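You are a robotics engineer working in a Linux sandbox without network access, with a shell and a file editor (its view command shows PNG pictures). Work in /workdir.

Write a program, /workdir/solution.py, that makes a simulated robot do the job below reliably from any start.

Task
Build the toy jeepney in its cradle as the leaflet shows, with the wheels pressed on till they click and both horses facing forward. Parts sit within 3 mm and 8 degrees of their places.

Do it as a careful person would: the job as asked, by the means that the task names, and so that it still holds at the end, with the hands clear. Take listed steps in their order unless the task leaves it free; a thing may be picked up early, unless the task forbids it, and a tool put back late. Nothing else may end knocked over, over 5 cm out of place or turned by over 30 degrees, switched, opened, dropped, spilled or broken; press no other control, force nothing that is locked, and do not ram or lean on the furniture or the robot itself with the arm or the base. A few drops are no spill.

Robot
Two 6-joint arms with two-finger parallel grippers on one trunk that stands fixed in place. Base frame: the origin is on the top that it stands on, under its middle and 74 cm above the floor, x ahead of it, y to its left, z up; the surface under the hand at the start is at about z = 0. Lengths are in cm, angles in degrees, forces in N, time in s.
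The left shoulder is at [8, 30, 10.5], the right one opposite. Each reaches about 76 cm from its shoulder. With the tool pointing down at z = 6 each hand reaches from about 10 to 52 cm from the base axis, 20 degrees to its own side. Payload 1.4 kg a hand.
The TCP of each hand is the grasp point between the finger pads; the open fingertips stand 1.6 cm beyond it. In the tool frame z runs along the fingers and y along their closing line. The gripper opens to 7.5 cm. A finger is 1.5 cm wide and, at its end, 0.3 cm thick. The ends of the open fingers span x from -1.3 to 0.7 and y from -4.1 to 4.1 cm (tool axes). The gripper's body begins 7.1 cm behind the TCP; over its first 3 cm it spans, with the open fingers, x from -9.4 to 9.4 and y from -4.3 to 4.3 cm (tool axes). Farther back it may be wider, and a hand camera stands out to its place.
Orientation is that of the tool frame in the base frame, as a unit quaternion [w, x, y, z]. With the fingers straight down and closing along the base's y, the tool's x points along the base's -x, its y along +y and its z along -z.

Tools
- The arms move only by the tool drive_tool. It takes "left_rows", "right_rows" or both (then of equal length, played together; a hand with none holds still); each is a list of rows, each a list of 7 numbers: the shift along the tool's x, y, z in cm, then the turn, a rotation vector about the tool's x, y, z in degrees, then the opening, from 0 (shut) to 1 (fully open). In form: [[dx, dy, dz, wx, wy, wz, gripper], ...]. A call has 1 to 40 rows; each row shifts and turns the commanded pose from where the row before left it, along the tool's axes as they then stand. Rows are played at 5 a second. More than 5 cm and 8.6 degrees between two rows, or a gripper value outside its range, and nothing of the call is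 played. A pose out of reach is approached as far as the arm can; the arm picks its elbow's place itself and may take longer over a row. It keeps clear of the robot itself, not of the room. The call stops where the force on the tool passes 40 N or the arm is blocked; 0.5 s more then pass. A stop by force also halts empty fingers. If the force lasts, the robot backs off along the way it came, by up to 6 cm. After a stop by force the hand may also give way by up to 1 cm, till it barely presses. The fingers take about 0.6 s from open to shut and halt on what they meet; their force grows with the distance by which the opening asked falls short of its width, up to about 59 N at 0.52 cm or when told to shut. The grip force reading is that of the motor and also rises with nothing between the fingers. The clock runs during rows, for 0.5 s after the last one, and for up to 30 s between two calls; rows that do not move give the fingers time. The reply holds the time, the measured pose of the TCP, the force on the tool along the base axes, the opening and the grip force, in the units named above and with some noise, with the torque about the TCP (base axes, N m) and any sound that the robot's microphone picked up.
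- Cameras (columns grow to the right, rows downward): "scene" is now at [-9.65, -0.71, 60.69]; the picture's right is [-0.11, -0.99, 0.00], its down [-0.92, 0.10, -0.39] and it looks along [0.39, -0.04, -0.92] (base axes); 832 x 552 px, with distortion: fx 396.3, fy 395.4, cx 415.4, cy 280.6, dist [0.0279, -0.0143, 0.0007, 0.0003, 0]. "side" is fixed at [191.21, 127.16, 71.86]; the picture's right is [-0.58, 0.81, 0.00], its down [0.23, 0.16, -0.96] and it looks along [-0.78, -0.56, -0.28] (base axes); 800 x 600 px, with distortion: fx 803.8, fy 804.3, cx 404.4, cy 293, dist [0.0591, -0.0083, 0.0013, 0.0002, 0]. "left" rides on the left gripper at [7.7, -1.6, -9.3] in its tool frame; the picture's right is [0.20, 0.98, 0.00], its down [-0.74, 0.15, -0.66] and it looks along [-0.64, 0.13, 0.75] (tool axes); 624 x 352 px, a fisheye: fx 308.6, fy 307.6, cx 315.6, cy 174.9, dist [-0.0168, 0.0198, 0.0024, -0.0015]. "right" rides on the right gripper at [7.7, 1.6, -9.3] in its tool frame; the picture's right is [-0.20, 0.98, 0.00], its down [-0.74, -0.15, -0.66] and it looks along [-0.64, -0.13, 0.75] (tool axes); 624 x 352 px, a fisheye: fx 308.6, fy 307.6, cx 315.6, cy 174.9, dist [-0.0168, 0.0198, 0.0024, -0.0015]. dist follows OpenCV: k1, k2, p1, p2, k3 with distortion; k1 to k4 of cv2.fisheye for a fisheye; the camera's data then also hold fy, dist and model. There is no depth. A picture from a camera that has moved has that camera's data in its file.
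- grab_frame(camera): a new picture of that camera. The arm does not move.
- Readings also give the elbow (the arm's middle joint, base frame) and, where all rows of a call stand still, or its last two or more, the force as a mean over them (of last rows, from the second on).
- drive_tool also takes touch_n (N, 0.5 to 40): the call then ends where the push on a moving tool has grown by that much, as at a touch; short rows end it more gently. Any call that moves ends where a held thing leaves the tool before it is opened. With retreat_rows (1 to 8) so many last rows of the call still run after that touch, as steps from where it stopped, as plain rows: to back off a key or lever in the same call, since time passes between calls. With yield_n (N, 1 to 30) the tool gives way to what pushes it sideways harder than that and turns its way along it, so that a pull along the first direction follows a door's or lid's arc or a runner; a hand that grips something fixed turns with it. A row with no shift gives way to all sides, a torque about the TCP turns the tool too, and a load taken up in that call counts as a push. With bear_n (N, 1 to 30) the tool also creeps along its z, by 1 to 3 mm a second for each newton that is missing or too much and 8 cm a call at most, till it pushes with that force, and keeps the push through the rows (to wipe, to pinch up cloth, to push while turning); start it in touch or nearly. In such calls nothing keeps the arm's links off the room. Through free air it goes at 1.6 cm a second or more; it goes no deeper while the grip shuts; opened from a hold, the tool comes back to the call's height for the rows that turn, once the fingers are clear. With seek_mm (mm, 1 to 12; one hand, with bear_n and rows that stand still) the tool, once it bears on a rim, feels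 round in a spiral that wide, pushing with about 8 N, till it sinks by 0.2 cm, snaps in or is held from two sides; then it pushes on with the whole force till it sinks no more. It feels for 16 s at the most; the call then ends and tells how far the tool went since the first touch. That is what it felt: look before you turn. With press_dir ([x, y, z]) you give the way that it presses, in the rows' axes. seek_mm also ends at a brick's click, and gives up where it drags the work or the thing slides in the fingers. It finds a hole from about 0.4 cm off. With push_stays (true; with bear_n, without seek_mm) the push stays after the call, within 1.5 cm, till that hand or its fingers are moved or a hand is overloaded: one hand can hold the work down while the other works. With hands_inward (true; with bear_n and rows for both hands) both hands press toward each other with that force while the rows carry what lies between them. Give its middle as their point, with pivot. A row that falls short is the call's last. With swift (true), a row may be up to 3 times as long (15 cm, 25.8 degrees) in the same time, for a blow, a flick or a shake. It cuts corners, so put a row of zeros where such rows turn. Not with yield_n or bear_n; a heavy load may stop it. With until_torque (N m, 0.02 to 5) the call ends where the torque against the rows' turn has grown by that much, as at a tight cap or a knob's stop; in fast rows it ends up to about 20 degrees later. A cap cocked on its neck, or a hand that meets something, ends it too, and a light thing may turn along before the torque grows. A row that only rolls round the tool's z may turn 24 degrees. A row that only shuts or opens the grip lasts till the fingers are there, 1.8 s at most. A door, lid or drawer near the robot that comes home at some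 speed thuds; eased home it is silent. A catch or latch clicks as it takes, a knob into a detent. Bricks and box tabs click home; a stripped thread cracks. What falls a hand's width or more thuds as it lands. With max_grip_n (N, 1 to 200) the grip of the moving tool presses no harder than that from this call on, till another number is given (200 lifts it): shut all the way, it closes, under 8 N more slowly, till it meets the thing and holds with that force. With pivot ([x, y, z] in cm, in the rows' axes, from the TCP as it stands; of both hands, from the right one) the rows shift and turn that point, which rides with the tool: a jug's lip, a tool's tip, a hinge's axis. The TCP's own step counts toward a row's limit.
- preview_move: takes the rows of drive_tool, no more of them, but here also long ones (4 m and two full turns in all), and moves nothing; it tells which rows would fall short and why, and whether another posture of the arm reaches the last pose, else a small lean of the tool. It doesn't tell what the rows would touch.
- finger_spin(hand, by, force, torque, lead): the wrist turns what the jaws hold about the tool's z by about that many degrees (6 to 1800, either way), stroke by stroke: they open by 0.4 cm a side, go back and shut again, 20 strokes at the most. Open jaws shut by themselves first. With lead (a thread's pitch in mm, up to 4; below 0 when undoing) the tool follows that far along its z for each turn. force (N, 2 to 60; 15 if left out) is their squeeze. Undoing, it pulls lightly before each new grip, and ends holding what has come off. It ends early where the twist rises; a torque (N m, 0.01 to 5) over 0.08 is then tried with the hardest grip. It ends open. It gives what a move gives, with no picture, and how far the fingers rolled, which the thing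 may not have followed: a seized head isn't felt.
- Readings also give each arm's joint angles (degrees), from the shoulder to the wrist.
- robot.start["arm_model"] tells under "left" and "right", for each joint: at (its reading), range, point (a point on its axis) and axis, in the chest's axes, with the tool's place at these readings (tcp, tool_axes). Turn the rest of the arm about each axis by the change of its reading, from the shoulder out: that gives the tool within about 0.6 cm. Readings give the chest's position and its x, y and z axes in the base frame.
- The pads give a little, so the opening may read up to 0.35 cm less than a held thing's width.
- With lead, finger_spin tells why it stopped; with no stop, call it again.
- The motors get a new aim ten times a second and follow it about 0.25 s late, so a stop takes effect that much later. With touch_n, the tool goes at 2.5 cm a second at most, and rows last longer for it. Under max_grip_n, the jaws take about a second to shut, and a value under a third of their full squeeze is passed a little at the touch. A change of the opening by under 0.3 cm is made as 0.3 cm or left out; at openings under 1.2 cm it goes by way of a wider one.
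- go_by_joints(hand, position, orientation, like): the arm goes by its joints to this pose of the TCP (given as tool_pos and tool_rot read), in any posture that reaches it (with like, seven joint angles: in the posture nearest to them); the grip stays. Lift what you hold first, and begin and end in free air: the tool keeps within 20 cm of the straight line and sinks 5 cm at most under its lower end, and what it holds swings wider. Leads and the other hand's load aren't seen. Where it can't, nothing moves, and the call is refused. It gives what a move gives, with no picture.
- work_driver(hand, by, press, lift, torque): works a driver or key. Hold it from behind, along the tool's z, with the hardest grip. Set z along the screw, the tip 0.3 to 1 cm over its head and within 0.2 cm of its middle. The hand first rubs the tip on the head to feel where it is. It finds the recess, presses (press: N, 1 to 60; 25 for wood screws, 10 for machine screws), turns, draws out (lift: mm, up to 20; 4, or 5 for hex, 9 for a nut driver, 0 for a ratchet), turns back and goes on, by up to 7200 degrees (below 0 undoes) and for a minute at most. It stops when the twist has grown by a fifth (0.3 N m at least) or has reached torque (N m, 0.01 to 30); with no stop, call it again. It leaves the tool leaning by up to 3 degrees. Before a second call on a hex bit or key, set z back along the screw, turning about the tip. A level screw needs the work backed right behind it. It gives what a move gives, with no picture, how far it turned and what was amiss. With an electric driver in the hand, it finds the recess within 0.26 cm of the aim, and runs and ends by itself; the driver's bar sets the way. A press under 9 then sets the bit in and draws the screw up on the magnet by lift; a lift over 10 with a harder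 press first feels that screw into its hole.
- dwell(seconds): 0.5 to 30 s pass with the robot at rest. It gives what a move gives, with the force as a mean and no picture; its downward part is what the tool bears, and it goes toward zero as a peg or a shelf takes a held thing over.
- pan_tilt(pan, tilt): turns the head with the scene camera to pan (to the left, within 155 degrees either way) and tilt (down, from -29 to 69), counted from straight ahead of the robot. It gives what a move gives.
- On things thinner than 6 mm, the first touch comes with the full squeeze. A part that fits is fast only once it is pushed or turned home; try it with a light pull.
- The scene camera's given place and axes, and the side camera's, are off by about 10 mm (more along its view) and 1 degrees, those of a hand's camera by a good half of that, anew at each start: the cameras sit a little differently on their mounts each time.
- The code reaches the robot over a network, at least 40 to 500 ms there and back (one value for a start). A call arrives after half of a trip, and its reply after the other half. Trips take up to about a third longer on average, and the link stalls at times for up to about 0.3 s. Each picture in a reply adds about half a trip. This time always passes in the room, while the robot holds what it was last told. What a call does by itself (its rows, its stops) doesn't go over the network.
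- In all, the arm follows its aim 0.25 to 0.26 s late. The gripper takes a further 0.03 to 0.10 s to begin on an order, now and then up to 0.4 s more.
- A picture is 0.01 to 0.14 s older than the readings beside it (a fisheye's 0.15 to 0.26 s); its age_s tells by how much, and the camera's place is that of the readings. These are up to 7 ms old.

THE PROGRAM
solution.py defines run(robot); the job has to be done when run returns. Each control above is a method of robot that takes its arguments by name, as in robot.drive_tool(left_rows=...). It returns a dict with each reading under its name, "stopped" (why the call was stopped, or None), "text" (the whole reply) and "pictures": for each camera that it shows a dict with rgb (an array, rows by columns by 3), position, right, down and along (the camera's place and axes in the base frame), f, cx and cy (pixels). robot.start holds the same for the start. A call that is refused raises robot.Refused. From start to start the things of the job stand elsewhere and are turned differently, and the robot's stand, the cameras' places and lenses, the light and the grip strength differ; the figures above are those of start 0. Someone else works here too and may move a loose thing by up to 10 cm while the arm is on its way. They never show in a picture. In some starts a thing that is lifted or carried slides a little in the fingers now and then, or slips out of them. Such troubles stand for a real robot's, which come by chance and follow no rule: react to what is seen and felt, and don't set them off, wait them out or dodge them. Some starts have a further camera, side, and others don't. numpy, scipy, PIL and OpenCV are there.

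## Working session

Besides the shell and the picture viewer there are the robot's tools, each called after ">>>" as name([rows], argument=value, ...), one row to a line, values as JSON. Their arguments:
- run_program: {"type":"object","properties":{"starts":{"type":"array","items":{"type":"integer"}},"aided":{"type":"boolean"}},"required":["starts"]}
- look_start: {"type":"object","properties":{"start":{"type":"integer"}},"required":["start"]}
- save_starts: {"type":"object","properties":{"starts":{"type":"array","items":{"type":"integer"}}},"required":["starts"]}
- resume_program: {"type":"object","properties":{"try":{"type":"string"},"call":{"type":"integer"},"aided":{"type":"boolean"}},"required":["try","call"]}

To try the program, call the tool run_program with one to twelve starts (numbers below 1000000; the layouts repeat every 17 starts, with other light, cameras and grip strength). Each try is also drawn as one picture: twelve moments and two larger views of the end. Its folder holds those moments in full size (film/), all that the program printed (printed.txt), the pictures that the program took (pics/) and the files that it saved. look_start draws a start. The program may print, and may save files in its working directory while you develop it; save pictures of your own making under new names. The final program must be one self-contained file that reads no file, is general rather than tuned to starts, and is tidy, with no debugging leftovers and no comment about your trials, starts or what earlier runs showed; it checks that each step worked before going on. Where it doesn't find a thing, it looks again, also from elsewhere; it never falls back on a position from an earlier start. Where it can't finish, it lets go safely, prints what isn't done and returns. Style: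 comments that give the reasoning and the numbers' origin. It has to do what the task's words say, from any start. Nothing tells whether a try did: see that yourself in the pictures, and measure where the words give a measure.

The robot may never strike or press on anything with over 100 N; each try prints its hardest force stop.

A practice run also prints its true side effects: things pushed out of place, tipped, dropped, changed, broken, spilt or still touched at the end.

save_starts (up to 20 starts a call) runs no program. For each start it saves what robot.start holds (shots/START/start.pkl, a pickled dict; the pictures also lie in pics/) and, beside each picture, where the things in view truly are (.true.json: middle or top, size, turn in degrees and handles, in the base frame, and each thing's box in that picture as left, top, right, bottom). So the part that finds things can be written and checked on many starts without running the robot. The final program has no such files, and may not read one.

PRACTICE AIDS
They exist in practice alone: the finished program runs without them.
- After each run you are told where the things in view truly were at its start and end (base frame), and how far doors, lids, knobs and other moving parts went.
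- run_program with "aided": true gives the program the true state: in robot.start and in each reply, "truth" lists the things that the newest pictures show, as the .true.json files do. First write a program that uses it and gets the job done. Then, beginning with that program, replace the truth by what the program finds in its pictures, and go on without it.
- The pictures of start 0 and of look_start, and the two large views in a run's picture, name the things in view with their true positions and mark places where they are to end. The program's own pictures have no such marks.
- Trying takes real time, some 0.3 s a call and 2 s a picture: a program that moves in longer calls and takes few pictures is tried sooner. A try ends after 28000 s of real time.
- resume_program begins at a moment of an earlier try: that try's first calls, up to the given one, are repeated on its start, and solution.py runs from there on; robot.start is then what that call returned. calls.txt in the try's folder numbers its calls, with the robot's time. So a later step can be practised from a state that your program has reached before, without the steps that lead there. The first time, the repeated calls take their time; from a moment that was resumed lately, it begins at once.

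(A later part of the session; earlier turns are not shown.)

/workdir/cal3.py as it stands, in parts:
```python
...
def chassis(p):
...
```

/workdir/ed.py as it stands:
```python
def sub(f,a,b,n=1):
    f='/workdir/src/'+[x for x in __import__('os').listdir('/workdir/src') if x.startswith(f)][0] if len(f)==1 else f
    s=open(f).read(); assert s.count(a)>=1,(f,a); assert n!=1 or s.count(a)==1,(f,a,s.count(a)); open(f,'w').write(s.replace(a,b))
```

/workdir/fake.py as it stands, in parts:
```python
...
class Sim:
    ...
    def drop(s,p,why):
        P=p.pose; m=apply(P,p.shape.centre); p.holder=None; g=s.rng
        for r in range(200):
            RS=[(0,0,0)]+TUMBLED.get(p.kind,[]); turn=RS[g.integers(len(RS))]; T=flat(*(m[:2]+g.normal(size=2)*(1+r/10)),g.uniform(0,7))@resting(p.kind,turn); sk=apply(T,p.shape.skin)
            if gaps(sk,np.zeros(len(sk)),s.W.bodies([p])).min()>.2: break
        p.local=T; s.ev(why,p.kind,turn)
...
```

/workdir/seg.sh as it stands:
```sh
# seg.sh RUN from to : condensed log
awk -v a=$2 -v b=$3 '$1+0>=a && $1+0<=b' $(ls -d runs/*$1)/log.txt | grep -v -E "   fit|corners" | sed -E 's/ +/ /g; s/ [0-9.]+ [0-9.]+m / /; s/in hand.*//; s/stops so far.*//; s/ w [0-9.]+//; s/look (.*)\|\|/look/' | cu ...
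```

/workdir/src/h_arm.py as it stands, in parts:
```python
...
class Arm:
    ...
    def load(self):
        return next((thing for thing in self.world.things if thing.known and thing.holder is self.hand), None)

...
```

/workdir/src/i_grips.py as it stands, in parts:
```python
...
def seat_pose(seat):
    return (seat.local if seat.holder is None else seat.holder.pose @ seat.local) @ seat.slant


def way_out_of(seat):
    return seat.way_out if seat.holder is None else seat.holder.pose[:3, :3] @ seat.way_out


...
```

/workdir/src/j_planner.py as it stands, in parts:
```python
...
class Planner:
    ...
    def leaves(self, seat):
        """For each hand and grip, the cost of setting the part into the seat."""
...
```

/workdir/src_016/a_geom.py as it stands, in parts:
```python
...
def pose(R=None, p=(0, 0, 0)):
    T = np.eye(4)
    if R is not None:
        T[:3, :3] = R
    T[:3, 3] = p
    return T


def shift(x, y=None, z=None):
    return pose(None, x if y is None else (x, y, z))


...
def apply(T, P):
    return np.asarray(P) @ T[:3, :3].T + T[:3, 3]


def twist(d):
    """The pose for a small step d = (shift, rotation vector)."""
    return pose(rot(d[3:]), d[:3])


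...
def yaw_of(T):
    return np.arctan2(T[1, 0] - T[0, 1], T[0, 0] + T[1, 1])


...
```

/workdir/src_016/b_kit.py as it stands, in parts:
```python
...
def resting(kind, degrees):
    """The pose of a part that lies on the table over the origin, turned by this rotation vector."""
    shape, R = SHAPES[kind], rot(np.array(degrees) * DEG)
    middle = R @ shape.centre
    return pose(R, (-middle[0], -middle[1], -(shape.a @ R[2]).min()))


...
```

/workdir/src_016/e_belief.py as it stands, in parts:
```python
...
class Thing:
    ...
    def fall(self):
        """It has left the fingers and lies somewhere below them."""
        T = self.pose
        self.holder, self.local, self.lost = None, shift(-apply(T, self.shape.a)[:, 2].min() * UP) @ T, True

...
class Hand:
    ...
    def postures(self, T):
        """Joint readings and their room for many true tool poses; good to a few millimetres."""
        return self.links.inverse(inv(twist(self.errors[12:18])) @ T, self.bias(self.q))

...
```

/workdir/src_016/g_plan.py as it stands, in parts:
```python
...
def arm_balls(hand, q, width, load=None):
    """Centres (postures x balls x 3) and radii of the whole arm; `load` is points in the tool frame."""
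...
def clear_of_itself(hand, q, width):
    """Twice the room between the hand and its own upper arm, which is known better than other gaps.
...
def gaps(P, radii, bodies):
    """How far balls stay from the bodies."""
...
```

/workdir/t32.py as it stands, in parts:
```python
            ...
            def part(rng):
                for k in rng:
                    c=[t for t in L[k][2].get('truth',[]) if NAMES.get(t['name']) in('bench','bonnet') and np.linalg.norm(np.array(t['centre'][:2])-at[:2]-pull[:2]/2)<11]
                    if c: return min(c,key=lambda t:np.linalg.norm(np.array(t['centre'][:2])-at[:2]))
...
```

```bash
cd /workdir; cat > e2.py <<'E'
from ed import sub
sub('b','''"bench": [(90, 0, 0), (180, 0, 0)]}''','''"bench": [(90, 0, 0), (180, 0, 0)],
           "bonnet": [(0, 170.5, 0), (0, 90, 0), (0, -84, 0)]}''')
sub('i','''    "panel": [(2, 6.17,''','''    "bonnet": [(1, 5.46, [(spot, 1) for spot in ((0, 0, -0.1), (3.2, 0, 0.3), (-3.2, 0, 0.3), (3.3, 0, 1.0))])],
    "panel": [(2, 6.17,''')
sub('e','''        self.holder, self.local, self.lost = None, None, False
''','''        self.holder, self.local, self.lost, self.handled = None, None, False, False
''')
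sub('e','''        self.holder, self.local = hand, shift(PAD) @ twist(kept * off) @ shift(-PAD) @ inv(grip)
''','''        self.holder, self.local, self.handled = hand, shift(PAD) @ twist(kept * off) @ shift(-PAD) @ inv(grip), True
''')
sub('k','''        rests = [resting(thing.kind, turn) for turn in [(0, 0, 0), *TUMBLED.get(thing.kind, ())]]
''','''        # The bonnet is too squat to be knocked over: it tumbles only by a fall.
        turns = TUMBLED.get(thing.kind, ()) if thing.handled or thing is not self.bonnet else ()
        rests = [resting(thing.kind, turn) for turn in [(0, 0, 0), *turns]]
''')
E
python e2.py; sed -n 1,200p fake.py
```

```text
# rendering fake robot, for logic bugs only
from devrun import *
import devrun
RGB={TABLE:(182,200,184),BLACK:(30,30,32),CHROME:(170,172,176),WOOD:(200,160,105),RED:(190,40,40),YELLOW:(225,190,50),BLUE:(45,75,170),GREEN:(40,130,70),ANY:(120,120,120),FINGER:(40,40,42),PAPER:(225,215,195),LIGHT:(200,200,200),CREAM:(225,190,50),DECAL:(215,110,45),GLINT:(170,172,176),BARE:(182,200,184)}
RGB=np.array([RGB[k] for k in range(16)],float)
BACK={v:k for k,v in NAMES.items()}
class Sim:
    class Refused(Exception): pass
    def __init__(s,k,seed=0,slip=0,move=0):
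        s.start=pickle.load(open(f'/workdir/shots/{k}/start.pkl','rb')); s.W=W=true_world(k); s.rng=g=np.random.default_rng(seed+100*k); s.slip,s.move=slip,move
        s.cmd={h:quaternion_pose(s.start,h) for h in W.hands}; s.read=dict(s.cmd); s.t=0; s.events=[]; s.F={h:np.zeros(3) for h in W.hands}; s.snapped=set(); s.heard=''
        for h,H in W.hands.items():
            H.errors[:18]=g.normal(size=18)*np.sqrt(np.diag(W.belief.cov)[H.slot][:18])*.7; H.q=H.links.inverse(s.cmd[h])[0][0]; H.width=7.5
            H.camera.local=H.camera.local@twist(g.normal(size=6)*spread(.3,.4))
        x,y=np.meshgrid(np.arange(624.),np.arange(352.)); s.px=np.stack([x,y],-1).reshape(-1,2); s.rays={h:H.lens.rays(s.px) for h,H in W.hands.items()}
        by=lambda k:[t for t in W.things if t.kind==k]; C=by('chassis')[0]; s.C=C; s.seats=[]
        for sd in SIDES:
            s.seats+=[('wheel',C,flat(x,sd*5.05,(1-sd)*np.pi/2,3),np.array([0,sd,0])) for x in AXLES_X]+[('bench',C,shift(5.7,sd*1.95,DECK),UP),('panel',C,shift(4.2,sd*3.54,DECK),UP),('horse',by('bonnet')[0],shift(-1.79,sd*1.6,3.31),UP)]
            b=by('left board' if sd>0 else 'right board')[0]; s.seats+=[(k,b,T,UP) for k,T,_ in board_slots(sd)]+[('horse',b,T@flat(0,0,np.pi/2*(k!='panel')),UP) for k,T,_ in board_slots(sd) if k in('windscreen','sign','panel')]
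        s.seats+=[('windscreen',C,shift(-4.41,0,DECK),UP),('bonnet',C,shift(-8.76,0,DECK),UP),('roof',C,shift(3.3,0,10.41),UP),('sign',by('roof')[0],shift(-7.08,0,1.16),UP)]
    def ev(s,*a): m=' '.join(map(str,a)); s.events.append(f'{s.t:.0f}:'+m); log('   SIM',m)
    def held(s,H): return next((t for t in s.W.things if t.holder is H),None)
    def near_seat(s,p,P):
        for k,h,L,way in s.seats:
            if k!=p.kind: continue
            S=h.pose@L; w=h.pose[:3,:3]@way; d=(P-S)[:3,3]; gap=d@w; lat=np.linalg.norm(d-gap*w)
            if k=='panel' and lat<1: lat=abs(d@S[:3,1]); gap-=7.4*abs(P[2,0])*(abs(P[2,0])<.2)
            if lat<.8 and -1.5<gap<(1.05 if way[2]==0 else .8): return h,L,w,gap,lat
    def drop(s,p,why):
        P=p.pose; m=apply(P,p.shape.centre); p.holder=None; g=s.rng
        for r in range(200):
            RS=[(0,0,0)]+TUMBLED.get(p.kind,[]); turn=RS[g.integers(len(RS))]; T=flat(*(m[:2]+g.normal(size=2)*(1+r/10)),g.uniform(0,7))@resting(p.kind,turn); sk=apply(T,p.shape.skin)
            if gaps(sk,np.zeros(len(sk)),s.W.bodies([p])).min()>.2: break
        p.local=T; s.ev(why,p.kind,turn)
    def row(s,h,r):
        H=s.W.hands[h]; s.cmd[h]=T=s.cmd[h]@twist(np.r_[r[:3],np.array(r[3:6])*DEG]); p=s.held(H); s.F[h]=np.zeros(3)
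        if np.abs(r[:6]).max()>1e-4: s.lag=twist(s.rng.normal(size=6)*spread(.03,.1))
        T=T@s.lag; (q,),(room,)=H.links.inverse(T)
        if room<-.1 and s.t>getattr(s,'lim',-9)+8: s.lim=s.t; s.ev('LIMIT',f'{room:.2f}')
        if p:
            if getattr(p,'touch',None):
                T0,w,axle,fl=p.touch; push=-(apply(T,PAD)-apply(T0,PAD))@w
                if push>0:
                    s.F[h]=w*push*(4 if axle else 25)
                    if axle and fl==.1 and push*4>14 and p not in s.snapped: s.snapped.add(p); s.heard='heard: snap'; T0=shift(-.1*w)@T0; p.touch=(T0,w,axle,0)
                    T=T0; (q,),_=H.links.inverse(T)
                else: p.touch=None
            ns=None if getattr(p,'touch',None) else s.near_seat(p,H.pose_at(q)@p.local)
            if ns:
                hh,L,w,gap,lat=ns; axle=abs(w[2])<.5; floor=(1.0 if axle else .75) if lat>(.25 if axle else .2) and not getattr(p,'inside',0) else (.1 if axle and p not in s.snapped else 0)
                p.inside=floor<.5
                if gap<floor:
                    push=(floor-gap); T=shift(push*w)@T; s.F[h]=w*push*(4 if axle else 25); (q,),_=H.links.inverse(T); p.touch=(T,w,axle,floor)
            elif not getattr(p,'touch',None): p.inside=0
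        elif H.width<.3:
            tips=np.array([(x,y,1.6) for x in(-.68,.54) for y in(-.29,.29)]); X=H.pose_at(q)
            for t in s.W.things:
                if t.kind in FACES and t.holder is None:
                    tp=apply(X,tips); tp=tp[tp[:,2].argmin()]; d=t.shape.cast(apply(inv(t.pose),tp+10*UP),-t.pose[2:3,:3])[0][0]
                    if getattr(t,'under',None) is not None and tp[2]<t.under[2]: t.local=shift((tp-t.under)*(1,1,0))@t.local; t.under[:2]=tp[:2]
                    elif d<10: t.under=tp+(10-d)*UP
                    else: t.under=None
                    if t.under is not None: T=shift((t.under[2]-tp[2])*UP)@T; (q,),_=H.links.inverse(T)
        H.q=q; s.read[h]=T; want=r[6]*7.5
        if p and getattr(p,'board',None):
            b,L=p.board; X=p.pose@inv(L)
            if p.pose[2,3]>1.2: p.board=None
            elif np.linalg.norm((X-b.local)[:2,3])>.3: b.local=flat(*X[:2,3],yaw_of(X))
        if p:
            if want>H.width+.1:
                P=p.pose; ns=s.near_seat(p,P)
                if ns and (ns[4]<.3 or p in s.snapped):
                    hh,L=ns[:2]; E=inv(hh.pose@L)@P; p.holder=hh; p.local=L if p.kind=='wheel' and E[1,1]>0 else L@flat(0,0,np.pi*(E[0,0]<0 if p.kind!='wheel' else 1))
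                elif apply(P,p.shape.a)[:,2].min()<.4:
                    k=np.abs(P[2,:3]).argmax(); n=P[:3,k]*np.sign(P[2,k]); Rm=rot(np.cross(n,UP))@P[:3,:3]; p.holder=None; p.local=pose(Rm,(*P[:2,3],-(p.shape.a@Rm[2]).min()))
                else: s.drop(p,'LET FALL')
                H.width=want
            elif s.slip and s.rng.random()<s.slip and not getattr(p,'inside',0): s.drop(p,'slip'); H.width=0
        else:
            if want<H.width-.3:
                X=H.pose
                for t in s.W.things:
                    if t.kind in FACES and t.holder not in s.W.hands.values():
                        L=inv(t.pose)@X; d=[min(t.shape.cast(apply(L,PAD+o+(0,sd*H.width/2,0)),-sd*L[None,:3,1])[0][0] for o in np.array([(0,0,0),(.4,0,.4),(-.4,0,.4),(0,0,-.8),(-1,0,-.8)])) for sd in SIDES]
                        if max(d)<H.width and H.width-sum(d)>want:
                            want=H.width-sum(d); Lc=shift(0,(d[1]-d[0])/2,0)@inv(L)
                            if t.kind!='wheel':
                                k=np.abs(Lc[1,:3]).argmax(); n=Lc[:3,k]*np.sign(Lc[1,k]); a=np.cross(n,[0,1,0]); a=unit(a)*np.arcsin(np.linalg.norm(a)); Lc=shift(PAD)@pose(rot(a))@shift(-PAD)@Lc; want=min((f[1] for f in FACES[t.kind]+EDGES.get(t.kind,[])),key=lambda w:abs(w-want))
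                            t.board=(t.holder,t.local) if t.kind=='windscreen' and t.holder is not None and t.holder.kind.endswith('board') else None
                            t.holder=H; t.local=Lc; t.inside=1; t.touch=None; break
            H.width=want
        p=s.held(H); c,rad=arm_balls(H,q[None],H.width); near=[t for t in s.W.things if t is not p]
        if np.abs(r[:6]).max()>1e-3:
            if p: c=np.concatenate([c,apply(p.pose,p.shape.skin)[None]],1); rad=np.r_[rad,np.full(len(p.shape.skin),-.25)]
            for t in near:
                g=gaps(c[0],rad,[(t.shape,t.pose)]).min()
                if g<-.2 and s.t>getattr(t,'hit',-9)+8: t.hit=s.t; s.ev('HIT',t.kind,f'{g:.1f}')
        if s.move and s.rng.random()<s.move:
            c=[t for t in s.W.things if t.holder is None and t.kind in FACES and np.linalg.norm(t.pose[:3,3]-H.pose[:3,3])>20]
            if c:
                t=c[s.rng.integers(len(c))]; T=shift(*s.rng.uniform(-7,7,2),0)@t.local@flat(0,0,s.rng.normal()*.3*(t.local[2,2]>.9)); sk=apply(T,t.shape.skin)
                if gaps(sk,np.zeros(len(sk)),s.W.bodies([t])).min()>1 and np.linalg.norm(T[:3,3]-H.links.foot)<55: t.local=T; s.ev('moved',t.kind)
    lag=np.eye(4)
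    def truth(s): return [dict(name=BACK.get(t.kind,'parts board'),centre=[*(apply(t.pose,t.shape.centre) if t.kind!='chassis' else [*t.pose[:2,3],3.8])],yaw=yaw_of(t.pose)/DEG) for t in s.W.things]
    def drive_tool(s,**a):
        s.heard=''
        for h in s.cmd:
            for r in a.get(h+'_rows',[]):
                assert np.linalg.norm(r[:3])<=5 and np.linalg.norm(r[3:6])<=8.6; s.row(h,r); s.t+=.2
        s.t+=.7; o={'stopped':None,'clock':s.t,'text':s.heard}
        for h,T in s.read.items(): o.update({h+'_tool_pos':T[:3,3],h+'_tool_rot':np.roll(Rotation.from_matrix(T[:3,:3]).as_quat(),1),h+'_width':round(s.W.hands[h].width,2),h+'_ft_force':s.F[h]})
        return o
    def grab_frame(s,camera):
        H=s.W.hands[camera]; rays=s.rays[camera]; sc=s.W.scene(H); out=[]; Rm=H.camera.pose[:3,:3]
        for part in np.array_split(rays,8):
            d,who,col,n=cast(sc,part); sh=np.where(who<0,1,.68+.32*np.abs(n@Rm.T@unit(np.array([.35,.2,.9])))); out.append(RGB[col]*sh[:,None])
        im=cv2.GaussianBlur(np.vstack(out).reshape(352,624,3),(0,0),.8)+s.rng.normal(size=(352,624,3))*2; s.t+=.5
        return {'text':'taken','truth':s.truth(),'pictures':{camera:dict(s.start['pictures'][camera],rgb=im.clip(0,255).astype(np.uint8))}}
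    def report(s):
        bad=[k for k,h,L,w in s.seats if not h.kind.endswith('board') and not any(t.holder is h and t.kind==k and np.abs(t.local-L)[:3,3].max()<.1 and (k in LOOK_ALIKE_TURNED and k!='panel' and k!='windscreen' or np.abs(t.local-L).max()<.1) for t in s.W.things)]
        return 'OK' if not bad else 'MISSING '+','.join(bad)
if __name__=='__main__':
    o=dict(a.split('=') for a in sys.argv[1:] if '=' in a)
    for k in [int(a) for a in sys.argv[1:] if '=' not in a]:
        d=f'/tmp/fk/{k}'; os.system(f'rm -rf {d}; mkdir -p {d}'); os.chdir(d); S=Sim(k%17,k//17,float(o.get('slip',0)),float(o.get('move',0))); t0=time.time()
        try: main(S,eval(o.get('steps','None')))
        except Exception: traceback.print_exc()
        import resource
        print(k,S.report(),f'{time.time()-t0:.0f}s robot {S.t:.0f}s rss {resource.getrusage(0).ru_maxrss//1024}MB',' | '.join(S.events)[:600],flush=True)
```

```bash
cd /workdir; export OMP_NUM_THREADS=1 OPENBLAS_NUM_THREADS=1; pkill -f t88.py; sleep 1; pkill -f t88.py; sleep 1; pkill -f t88.py; sleep 1; pkill -f t88.py;sleep 1; pkill -f t88.py; sort -k8 -n -r /tmp/glides.txt | grep settle | head -3
python - <<'E'
from ed import sub
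sub('fake.py',"turn=RS[g.integers(len(RS))];","turn=RS[g.integers(len(RS)) if why!='forced' else int(FORCE[1])];")
sub('fake.py',"            elif s.slip and s.rng","            elif FORCE and p.kind==FORCE[0] and p.pose[2,3]>5 and not getattr(s,'forced',0): s.forced=1; s.drop(p,'forced'); H.width=0\n            elif s.slip and s.rng")
sub('fake.py',"class Sim:","FORCE=os.environ.get('FORCE','').split()\nclass Sim:")
E
cat > t91.py <<'E'
"""planner costs at each checkpoint"""
from devrun import *
import devrun
for name in sys.argv[1:]:
    run=glob.glob(f'/workdir/runs/*{name}')[-1]; out=[]
    for k in range(14):
        if not os.path.exists(f'{run}/ck_{k}.pkl'): continue
        B,_=pickle.load(open(f'{run}/ck_{k}.pkl','rb')); part=list(B.seats)[k]
        if not part.known or not B.seats[part].holder.known: continue
        P=Planner(B.world,part); L=P.leaves(B.seats[part])
        out.append(f'{k}:{P.take.min():.1f}/{L.min():.1f}/{(P.take+L).min():.1f}')
    print(name,' '.join(out),flush=True)
E
(SRC=src_016 python t91.py 016_start114 016_start115 016_start102 016_start118 > /tmp/a.txt &  python t91.py 016_start114 016_start115 016_start102 016_start118 > /tmp/b.txt; wait); paste -d'\n' /tmp/a.txt /tmp/b.txt
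```

```text
G 016_start105 72 settle 126 grip 1.41 0.52
G 016_start105 317 settle 126 grip 0.57 0.49
G 016_start105 421 settle 126 hover 0.26 0.43
016_start114 0:0.0/0.0/0.5 1:0.0/1.7/2.6 2:0.0/0.5/1.2 3:0.0/0.0/0.9 4:0.0/0.2/0.2 5:0.9/0.2/2.2 6:0.0/0.1/1.0 7:0.1/2.1/5.0 8:0.0/0.1/0.1 9:0.0/0.1/0.1 10:0.0/0.2/inf 11:0.0/1.0/2.0 12:0.0/inf/inf 13:0.0/1.1/1.6
016_start114 0:0.0/0.0/0.5 1:0.0/inf/inf 2:0.0/0.5/1.2 3:0.0/0.0/0.9 4:0.0/0.3/0.3 5:0.9/0.3/2.3 6:0.0/0.1/1.0 7:0.1/inf/inf 8:0.0/0.1/0.1 9:0.0/0.1/0.1 10:0.0/0.2/inf 11:0.0/1.0/2.1 12:0.0/inf/inf 13:0.0/1.1/1.7
016_start115 0:0.1/0.0/0.6 1:0.1/0.2/3.2 2:0.0/0.1/0.6 3:0.0/0.0/0.9 4:inf/0.5/inf 5:1.7/0.5/7.0 6:0.2/0.1/0.5 7:0.0/0.1/inf 8:0.0/0.1/0.5 9:1.2/0.2/2.5 10:0.0/0.2/2.7 11:3.5/0.4/inf 12:0.0/0.1/0.2 13:0.6/0.1/2.8
016_start115 0:0.1/0.0/0.8 1:0.1/0.2/3.2 2:0.0/0.1/0.6 3:0.0/0.0/0.9 4:inf/0.6/inf 5:1.7/0.6/7.1 6:0.2/0.1/0.5 7:0.0/0.1/inf 8:0.0/0.1/0.5 9:1.2/0.2/2.5 10:0.0/0.2/2.7 11:3.5/0.5/inf 12:0.0/0.1/0.4 13:0.9/0.1/3.1
016_start102 0:0.0/0.0/0.5 1:0.0/2.0/2.0 2:0.0/0.0/0.6 3:0.0/0.2/3.0 4:0.6/0.5/2.4 5:4.2/0.5/5.1 6:0.0/0.1/0.7 7:0.0/0.1/1.2 8:0.4/0.1/2.2 9:0.0/0.1/0.5 10:0.2/0.2/inf 11:0.0/0.7/1.0 12:0.1/0.1/4.7 13:0.1/0.1/0.2
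016_start102 0:0.0/0.0/0.5 1:0.0/1.0/1.1 2:0.0/0.0/1.5 3:0.0/0.2/3.0 4:0.6/0.6/2.4 5:4.2/0.6/5.1 6:0.0/0.1/0.7 7:0.0/0.1/1.8 8:0.4/0.1/2.2 9:0.0/0.1/0.5 10:0.2/0.2/inf 11:0.0/0.8/1.1 12:0.2/0.1/4.7 13:0.2/0.1/0.3
016_start118 0:0.1/0.0/0.6 1:0.1/0.6/4.6 2:0.0/0.0/0.5 3:0.0/0.1/1.1 4:3.8/0.5/5.3 5:inf/0.5/inf 6:1.5/0.1/2.3 7:1.6/0.1/8.1 8:0.0/0.1/0.5 9:0.2/0.2/0.5 10:0.0/0.2/inf 11:0.0/0.8/1.6 12:0.0/0.1/0.2 13:0.0/0.1/0.2
016_start118 0:0.1/0.0/0.6 1:0.1/1.4/4.6 2:0.0/0.0/0.5 3:0.0/0.1/1.1 4:3.8/0.6/5.4 5:inf/0.6/inf 6:1.5/0.1/2.3 7:1.6/0.1/8.1 8:0.0/0.1/0.5 9:0.2/0.2/0.5 10:0.0/0.2/inf 11:0.0/0.8/1.8 12:0.0/0.1/0.4 13:0.0/0.1/0.2
```

```bash
cd /workdir; grep -n "MOVE\|SETBACK" runs/*016_start114/log.txt | cut -c1-170 | sed -n 1,24p; ls runs | grep -E "start(12|29|46|63|80|97)$"
```

```text
--
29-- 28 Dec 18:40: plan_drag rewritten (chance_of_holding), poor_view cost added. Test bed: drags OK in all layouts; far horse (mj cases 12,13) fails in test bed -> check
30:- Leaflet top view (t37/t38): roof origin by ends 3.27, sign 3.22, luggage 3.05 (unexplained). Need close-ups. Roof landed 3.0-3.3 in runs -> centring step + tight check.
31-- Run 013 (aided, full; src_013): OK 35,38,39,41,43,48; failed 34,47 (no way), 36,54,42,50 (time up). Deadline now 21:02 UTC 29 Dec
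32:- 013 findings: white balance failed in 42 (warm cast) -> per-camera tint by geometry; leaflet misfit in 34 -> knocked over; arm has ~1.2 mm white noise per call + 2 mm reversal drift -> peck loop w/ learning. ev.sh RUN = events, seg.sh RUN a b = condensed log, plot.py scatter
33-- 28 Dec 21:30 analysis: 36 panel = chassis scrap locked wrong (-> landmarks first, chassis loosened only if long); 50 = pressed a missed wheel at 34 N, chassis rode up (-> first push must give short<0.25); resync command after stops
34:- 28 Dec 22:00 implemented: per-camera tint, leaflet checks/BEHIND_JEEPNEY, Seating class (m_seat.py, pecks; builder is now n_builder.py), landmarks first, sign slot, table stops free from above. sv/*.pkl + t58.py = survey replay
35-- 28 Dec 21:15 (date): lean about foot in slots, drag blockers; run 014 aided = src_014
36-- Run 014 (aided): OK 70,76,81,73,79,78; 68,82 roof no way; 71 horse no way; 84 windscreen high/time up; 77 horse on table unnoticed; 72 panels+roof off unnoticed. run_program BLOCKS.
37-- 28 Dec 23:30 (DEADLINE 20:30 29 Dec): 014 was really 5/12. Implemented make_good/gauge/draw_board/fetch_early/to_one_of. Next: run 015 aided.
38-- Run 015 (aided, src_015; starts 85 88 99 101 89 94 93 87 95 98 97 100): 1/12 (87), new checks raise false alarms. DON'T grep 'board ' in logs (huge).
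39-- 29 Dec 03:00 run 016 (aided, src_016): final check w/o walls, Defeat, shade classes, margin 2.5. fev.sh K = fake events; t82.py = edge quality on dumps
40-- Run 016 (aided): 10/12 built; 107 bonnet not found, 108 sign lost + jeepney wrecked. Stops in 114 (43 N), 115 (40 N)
35:  18   23.4   3.8m MOVE wheel left cost 0.5 grip 0.00 0.05 0.90 | -127.3 127.3 0.0 skew 0 0 0 to chassis
62:  38   91.4   6.6m MOVE wheel left cost 2.6 grip 0.00 0.05 0.90 | -127.3 127.3 0.0 skew 0 0 0 to chassis
112:  74  154.6  11.1m MOVE wheel left cost 1.2 grip 0.00 0.05 0.90 | -127.3 127.3 0.0 skew 0 0 0 to chassis
145:  98  199.7  13.6m MOVE wheel left cost 0.9 grip 0.00 0.05 0.90 | -127.3 127.3 0.0 skew 0 0 0 to chassis
174: 120  236.5  15.8m MOVE bench left cost 0.2 grip -0.10 0.00 2.70 | 0.0 180.0 -0.0 skew 0 0 0 to chassis
211: 145  286.4  18.6m MOVE bench left cost 2.2 grip -0.10 0.00 2.70 | 0.0 180.0 -0.0 skew 0 0 0 to chassis
243: 167  330.6  20.7m MOVE windscreen left cost 1.0 grip -0.25 0.00 5.47 | 0.0 170.0 0.0 skew 0 0 0 to chassis
276: 188  370.9  23.3m MOVE bonnet left cost 5.0 grip 1.90 0.00 3.20 | 0.0 180.0 0.0 skew -0 -0 10 to chassis
294: 204  415.1  26.0m    SETBACK the arm was stopped
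295: 204  415.1  26.3m MOVE bonnet left cost 10.9 grip 2.13 0.02 3.00 | 10.2 179.6 0.1 skew 10 180 0 to table
310: 213  446.2  28.9m MOVE bonnet left cost 8.8 grip 1.90 0.00 3.20 | 0.0 180.0 0.0 skew 0 0 0 to chassis
369: 251  522.2  38.1m MOVE panel left cost 0.1 grip -0.25 0.00 5.87 | 0.0 170.0 0.0 skew 0 0 0 to chassis
397: 270  578.5  42.1m MOVE panel left cost 0.1 grip -0.25 0.00 5.87 | 0.0 170.0 0.0 skew 0 0 0 to chassis
446: 300  642.1  46.9m MOVE windscreen left cost 7.2 grip 0.00 -0.25 5.87 | -122.0 122.0 10.7 skew 15 0 -2 to chassis
493: 329  727.5  51.8m MOVE roof left cost 5.3 grip 1.40 0.00 3.05 | 180.0 0.0 -0.0 skew 0 0 0 to table
521: 349  771.3  54.2m MOVE roof left cost 0.3 grip 1.05 0.00 3.02 | 0.0 170.0 0.0 skew 0 0 0 to chassis
558: 374  830.4  57.8m    SETBACK the roof does not sit right
559: 374  830.4  57.8m MOVE roof left cost 1.5 grip -1.60 0.00 2.96 | 0.0 160.0 0.0 skew 0 0 0 to chassis
578: 387  859.9  59.3m MOVE sign left cost 2.0 grip 0.40 -0.00 2.51 | -177.3 0.0 31.3 skew 0 0 0 to roof
609: 409  903.2  61.2m MOVE horse left cost 2.3 grip -0.30 0.00 2.82 | 0.0 170.0 0.0 skew 0 0 0 to bonnet
672: 450  985.8  65.5m MOVE horse left cost 1.6 grip -0.30 0.00 2.82 | 0.0 170.0 0.0 skew 0 0 0 to bonnet
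709: 475 1044.7  68.3m    SETBACK the horse does not sit right
710: 475 1044.7  68.5m MOVE horse left cost 9.0 grip -0.30 0.00 2.82 | 0.0 170.0 0.0 skew 0 0 0 to bonnet
007_start12
015_start97
```

```bash
cd /workdir; export OMP_NUM_THREADS=1 OPENBLAS_NUM_THREADS=1; cat > t92.py <<'E'
from devrun import *
run=glob.glob(f'/workdir/runs/*{sys.argv[1]}')[-1]
for k in map(int,sys.argv[2:]):
    B,_=pickle.load(open(f'{run}/ck_{k}.pkl','rb')); part=list(B.seats)[k]; seat=B.seats[part]
    P=Planner(B.world,part); X=seat_pose(seat)@P.grips.pose; print('step',k,'seat',seat_pose(seat)[:3,3],'chassis yaw',yaw_of(B.chassis.pose)/DEG)
    for h,S in enumerate(P.spaces):
        rows=[]
        for i in np.flatnonzero(X[:,2,2]<-.3):
            w=P.grips.width[i]; out=[]
            for back,o,S.width in ((0,0,w+.7),(2.25,0,w+.7),(0,1,w),(0,0,w)):
                q,room=S.hand.postures(shift(o*way_out_of(seat))@X[i:i+1]@shift(0,0,-back))
                if room[0]<-3*DEG: break
                c,rad=arm_balls(S.hand,q,S.width,None); g=[(gaps(c[0],rad,[b]).min(),[n for n,v in SHAPES.items() if v is b[0]],gaps(c[0],rad,[b]).argmin()) for b in S.bodies]
                g.append((clear_of_itself(S.hand,q,S.width)[0],['self'],0)); m=min(g,key=lambda x:x[0])
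                out.append((m[0],room[0]/DEG,f'{m[0]:.2f}{m[1][:1]}b{m[2]} r{room[0]/DEG:.0f}'))
            if len(out)==4: rows.append((min(o[0] for o in out),i,' | '.join(o[2] for o in out)))
        seen=set()
        for c,i,t in sorted(rows,reverse=True):
            if t in seen or len(seen)>7: continue
            seen.add(t); print(S.hand.name,'pad',apply(inv(seat_pose(seat))@X[i],PAD).round(1),'z',(inv(B.chassis.pose)@X[i])[:3,2].round(2),'x',(inv(B.chassis.pose)@X[i])[:3,0].round(1),t)
E
python t92.py 016_start114 1 7
```

```text
step 1 seat [33.29 40.15  3.  ] chassis yaw 0.9827665685003829
left pad [ 0.  -0.5  0. ] z [-0.25 -0.17 -0.95] x [ 0.  -1.   0.2] -0.24[]b17 r11 | -0.04[]b5 r6 | -0.20[]b6 r11 | -0.24[]b17 r11
left pad [-0.   0.1  0. ] z [-0.    0.17 -0.98] x [-0.  -1.  -0.2] -0.19[]b41 r34 | -0.16[]b14 r29 | -0.26[]b36 r33 | -0.19[]b41 r34
left pad [-0.   0.5 -0. ] z [-0.25  0.17 -0.95] x [-0.  -1.  -0.2] -0.11[]b45 r17 | -0.02[]b26 r12 | -0.27[]b0 r17 | -0.07[]b45 r17
left pad [0.  0.1 0. ] z [-0.26  0.   -0.97] x [-0. -1.  0.] 0.17[]b38 r14 | 0.26[]b20 r9 | -0.27[]b0 r14 | 0.07[]b18 r14
left pad [-0.   0.5  0. ] z [-0.    0.17 -0.98] x [-0.  -1.  -0.2] 0.10[]b38 r34 | 0.19[]b14 r29 | -0.29[]b36 r33 | -0.19[]b36 r34
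left pad [ 0.   0.5 -0. ] z [ 0.    0.17 -0.98] x [-0.  -1.  -0.2] 0.10[]b41 r34 | 0.19[]b14 r29 | -0.29[]b36 r33 | -0.19[]b36 r34
left pad [0.  0.1 0. ] z [-0.25 -0.17 -0.95] x [ 0.  -1.   0.2] 0.29[]b12 r11 | 0.61[]b5 r6 | -0.29[]b0 r10 | -0.03[]b18 r11
left pad [0.  0.5 0. ] z [-0.26  0.   -0.97] x [-0. -1.  0.] 0.24[]b0 r14 | 0.61[]b20 r9 | -0.29[]b0 r14 | -0.05[]b12 r14
right pad [-0.  -0.5 -0. ] z [ 0.56  0.77 -0.32] x [-0.7  0.6  0.4] -2.17[]b79 r-0 | -1.65[]b61 r-1 | -2.23[]b85 r-1 | -2.09[]b78 r-0
right pad [0.  0.1 0. ] z [ 0.56  0.77 -0.32] x [-0.7  0.6  0.4] -2.17[]b79 r-1 | -1.91[]b85 r-1 | -2.67[]b88 r-1 | -2.18[]b60 r-1
right pad [0.  0.5 0. ] z [ 0.56  0.77 -0.32] x [-0.7  0.6  0.4] -2.23[]b85 r-1 | -2.09[]b85 r-1 | -3.02[]b88 r-1 | -2.23[]b85 r-1
step 7 seat [17.47 34.85  4.81] chassis yaw 0.936100293040935
left pad [2.  0.  2.3] z [-0.34  0.   -0.94] x [-0.9 -0.   0.3] 0.01[]b40 r9 | 0.02[]b28 r4 | -0.34[]b34 r6 | -0.34[]b34 r9
left pad [2.  0.  2.3] z [ 0.  0. -1.] x [-1. -0.  0.] 0.00[]b40 r19 | 0.02[]b27 r14 | -0.33[]b27 r15 | -0.34[]b40 r19
left pad [0.  0.  2.2] z [-0.17  0.   -0.98] x [-1.  -0.   0.2] -0.05['self']b0 r14 | 0.04[]b33 r8 | -0.35[]b39 r10 | -0.35[]b39 r14
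left pad [2.  0.  2.3] z [-0.5   0.   -0.87] x [-0.9 -0.   0.5] -0.02[]b49 r4 | 0.01[]b35 r-1 | -0.34[]b34 r1 | -0.37[]b49 r4
left pad [2.  0.  2.3] z [-0.17  0.   -0.98] x [-1.  -0.   0.2] -0.02[]b48 r14 | 0.03[]b21 r9 | -0.33[]b27 r11 | -0.37[]b48 r14
left pad [0.  0.  2.2] z [-0.34  0.   -0.94] x [-0.9 -0.   0.3] -0.02[]b47 r10 | 0.01[]b33 r5 | -0.36[]b47 r6 | -0.37[]b47 r10
left pad [-2.   0.   2.3] z [-0.5   0.   -0.87] x [-0.9 -0.   0.5] -0.08[]b75 r6 | -0.01[]b47 r1 | -0.38[]b55 r2 | -0.38[]b55 r6
left pad [0.  0.  2.2] z [-0.5   0.   -0.87] x [-0.9 -0.   0.5] -0.03[]b56 r5 | -0.00[]b40 r0 | -0.36[]b47 r2 | -0.38[]b56 r5
```

```bash
cd /workdir; bash seg.sh 016_start114 197 251 150 | head -75; grep -n "MOVE bonnet\|MOVE panel\|MOVE winds" runs/015_start97/log.txt | cut -c1-130 | head
```

```text
 197 l rows 4 lag 0.35 -0.08 -0.17 | -0.2 0.4 0.1 F -1 -1 -3 
 198 look true 2.8 28.6 3.2 yaw -175 err 0.04 0.06 0.01
 199 l rows 37 lag -0.14 0.05 0.08 | 0.0 0.2 0.2 F 1 -0 1 
 200 look true -8.8 -0.0 11.5 yaw 0 err -0.18 -0.03 -0.07
 201 l rows 7 lag -2.67 -1.27 0.70 | 5.3 -6.1 0.9 F -4 3 18 
 202 look true -11.3 1.3 9.4 yaw 2 err 0.10 0.25 -0.10 CHASSIS z 4.2
 203 l rows 4 lag -2.60 -1.35 0.48 | 5.3 -7.0 1.4 F -10 9 29 
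 204 l rows 4 lag 0.00 0.00 0.00 | 0.0 0.0 0.0 F 0 -1 1 stopped in row 4 (left hand): the force on the tool passed its limit at 43 N (the readings are
 204 SETBACK the arm was stopped
 204 MOVE bonnet left cost 10.9 grip 2.13 0.02 3.00 | 10.2 179.6 0.1 skew 10 180 0 to table
 205 l rows 19 lag -0.55 0.24 1.31 | -1.7 0.7 -1.3 F 1 0 1 
 206 look true -20.8 -47.4 5.5 yaw 22 err -0.59 0.51 -0.06 CHASSIS z 4.2
 207 l rows 6 lag 0.12 -0.12 -0.11 | -0.2 -0.1 0.1 F -0 -1 0 
 208 l rows 3 lag 0.20 -0.10 -0.19 | -0.2 -0.1 0.2 F -2 4 0 
 208 seated 0.08 -0.03 0.66 | -0.1 -0.0 0.1 
 209 l rows 3 lag 0.12 0.03 -0.13 | -0.2 -0.1 0.2 F -0 6 -0 
 209 seated -0.10 -0.11 0.38 | 0.1 0.1 0.0 
 210 l rows 3 lag 0.13 0.03 -0.06 | 0.0 -0.2 0.3 F -1 -4 1 
 210 seated 0.01 0.01 0.12 | 0.2 0.0 0.0 
 211 l rows 3 lag 0.10 -0.03 0.17 | 0.0 -0.5 0.3 F 1 -4 7 
 211 seated -0.04 0.06 0.04 | 0.1 0.3 0.0 
 212 l rows 8 lag 0.08 0.13 -0.33 | -0.1 -0.6 0.3 F -0 1 -2 
 213 look true -20.3 -47.2 2.0 yaw 24 err -0.69 0.55 0.02 CHASSIS z 4.2
 213 LEFT bonnet -0.07 0.05 0.07 | -0.1 0.2 0.2
 213 MOVE bonnet left cost 8.8 grip 1.90 0.00 3.20 | 0.0 180.0 0.0 skew 0 0 0 to chassis
 214 l rows 3 lag 0.16 0.03 -0.26 | -0.0 -0.4 -0.1 F -0 3 -2 
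 215 look true -20.3 -47.2 2.0 yaw 24 err -0.71 0.54 0.03 CHASSIS z 4.2
 216 l rows 3 lag 0.06 -0.07 -0.27 | -0.2 -0.4 0.2 F 1 -4 1 
 217 look true -20.3 -47.2 2.0 yaw 24 err -0.71 0.53 0.03 CHASSIS z 4.2
 218 l rows 3 lag 0.00 -0.00 -0.15 | -0.3 -0.9 0.1 F -1 1 2 
 219 look true -20.3 -47.2 2.0 yaw 24 err -0.71 0.54 0.03 CHASSIS z 4.2
 220 l rows 5 lag -0.10 0.00 -0.01 | -0.0 -0.8 0.3 F 0 1 2 
 221 l rows 2 lag 0.01 0.02 -0.09 | -0.1 -0.8 0.4 F 1 -4 4 
 221 gripped 5.55 of 5.46 off -0.01 -0.01 -0.06 | -0.2 -0.0 -0.3
 222 l rows 4 lag 0.03 0.05 -0.38 | -0.1 -0.8 0.4 F -1 -1 -3 
 223 look true -20.3 -47.2 3.1 yaw 24 err -0.67 0.55 0.08 CHASSIS z 4.2
 224 l rows 18 lag -0.09 -0.02 -0.54 | -0.6 -0.4 0.6 F 0 1 2 
 225 look true -8.8 -0.2 10.8 yaw 1 err -0.17 0.08 0.06
 226 l rows 6 lag -0.52 0.08 -0.38 | -0.6 -1.3 0.6 F 1 1 3 
 227 look true -9.2 -0.1 8.2 yaw 0 err -0.18 0.05 -0.05
 228 l rows 2 lag -1.03 0.03 -0.27 | -0.3 -2.5 0.7 F -4 0 5 
 229 l rows 2 lag -1.51 -0.01 -0.19 | 0.1 -3.5 0.7 F -1 0 7 
 230 l rows 2 lag -1.90 -0.12 -0.14 | 0.5 -4.5 1.1 F -2 -1 10 
 230 hover -0.44 0.12 1.23 | 0.4 1.0 0.4 
 231 l rows 8 lag -2.40 -0.60 0.18 | 2.0 -5.9 1.4 F -3 2 21 
 231 peck -0.55 0.55 0.81 | 1.6 1.4 0.4 aim 0.00 0.00 0.00 
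 232 l rows 8 lag -2.56 -0.65 0.14 | 2.4 -6.3 1.6 F -6 2 21 
 232 peck -0.46 0.34 0.76 | 1.2 1.0 0.4 aim -0.01 -0.00 -0.00 
 233 l rows 8 lag -2.71 -0.63 0.14 | 2.6 -6.7 1.9 F -6 1 20 
 233 peck -0.42 0.14 0.76 | 0.8 0.9 0.4 aim -0.01 -0.01 -0.00 
 234 l rows 3 lag -2.79 -0.33 -0.26 | 1.2 -6.8 2.2 F -8 0 4 
 235 look true -9.2 -0.3 7.9 yaw 1 err 0.01 0.10 0.01
 236 l rows 2 lag 0.23 0.21 -0.05 | -0.8 0.4 0.1 F -8 1 -0 
 237 l rows 2 lag 0.81 0.34 -0.22 | -1.5 2.0 -0.2 F -3 -1 1 
 238 l rows 2 lag 1.49 0.39 -0.30 | -2.1 3.6 -0.9 F -4 -1 -1 
 238 hover 0.77 -0.11 1.04 | -0.7 -1.5 -0.7 
 239 l rows 8 lag 1.95 0.38 -0.01 | -2.1 4.7 -1.3 F 1 0 20 
 239 peck 0.54 -0.00 0.66 | 0.0 -1.1 -0.4 aim 0.01 0.01 0.00 
 240 l rows 3 lag 2.29 0.35 -0.52 | -1.9 5.6 -1.5 F -3 -1 -2 
 241 l rows 2 lag 2.70 0.20 -0.61 | -1.9 6.6 -1.5 F 1 0 -0 
 242 l rows 2 lag 2.79 0.15 -0.60 | -1.7 6.7 -1.9 F -1 1 0 
 243 l rows 2 lag 2.76 0.18 -0.63 | -1.6 6.6 -2.2 F 2 0 -0 
 243 hover -0.02 -0.02 1.09 | 0.1 0.1 -0.3 
 244 l rows 7 lag 2.62 0.19 -0.30 | -1.7 6.5 -2.0 F 4 0 18 
 244 peck -0.13 -0.00 0.70 | -0.1 0.1 0.2 aim 0.01 0.01 0.00 
 245 l rows 3 lag 2.59 0.20 -0.69 | -1.6 6.5 -1.9 F -3 0 -2 
 246 l rows 2 lag 2.63 0.18 -0.64 | -1.6 6.7 -1.8 F -2 0 -3 
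 246 hover 0.12 0.03 1.17 | 0.1 -0.1 0.0 
 247 l rows 7 lag 2.59 0.17 -0.48 | -1.4 6.4 -1.8 F -1 2 3 
 247 peck 0.04 0.04 0.52 | 0.2 0.2 0.0 aim 0.08 0.01 0.00 
 248 l rows 3 lag 2.61 0.12 -0.48 | -1.2 6.2 -1.8 F -1 -0 2 
 248 seated 0.08 0.07 0.19 | 0.2 0.2 -0.1 
 249 l rows 3 lag 2.64 0.06 -0.44 | -1.0 6.4 -2.0 F 2 2 10 
 249 seated 0.13 0.07 -0.01 | 0.2 -0.2 -0.2 
 249 seated 0.13 0.07 -0.01 | 0.2 -0.2 -0.2 
430: 294  661.3  56.9m MOVE windscreen left cost 1.0 grip -0.25 0.00 5.47 | 0.0 170.0 0.0 skew 0 0 0 to chassis
458: 312  689.9  58.6m MOVE bonnet left cost 5.1 grip -0.10 0.00 3.10 | 0.0 180.0 0.0 skew -0 -0 10 to chassis
471: 322  710.2  60.0m MOVE bonnet left cost 5.9 grip -0.15 0.01 2.94 | 1.5 179.8 -0.3 skew 1 180 -0 to table
486: 331  741.2  62.1m MOVE bonnet left cost 2.7 grip -2.25 0.00 3.17 | 0.0 170.0 0.0 skew 0 0 0 to chassis
504: 346  768.2  63.6m MOVE bonnet left cost 5.7 grip -2.37 0.00 3.59 | -0.1 169.7 -0.5 skew -0 170 -1 to chassis
511: 351  774.9  64.6m MOVE bonnet left cost 5.8 grip -2.37 0.00 3.60 | -0.1 169.7 -0.6 skew -0 170 -1 to table
526: 360  812.7  67.0m MOVE bonnet left cost 5.7 grip 1.75 0.00 3.17 | 0.0 170.0 0.0 skew 0 0 0 to chassis
537: 368  824.5  68.0m MOVE bonnet left cost 6.0 grip 1.98 0.00 3.05 | 0.8 170.3 0.3 skew 1 170 0 to table
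554: 378  848.6  69.4m MOVE bonnet right cost 6.0 grip -0.10 0.00 3.10 | 0.0 180.0 0.0 skew 0 0 0 to table
585: 400  886.8  71.4m MOVE bonnet right cost 5.9 grip -0.10 0.00 3.10 | 0.0 180.0 0.0 skew 0 0 0 to table
```

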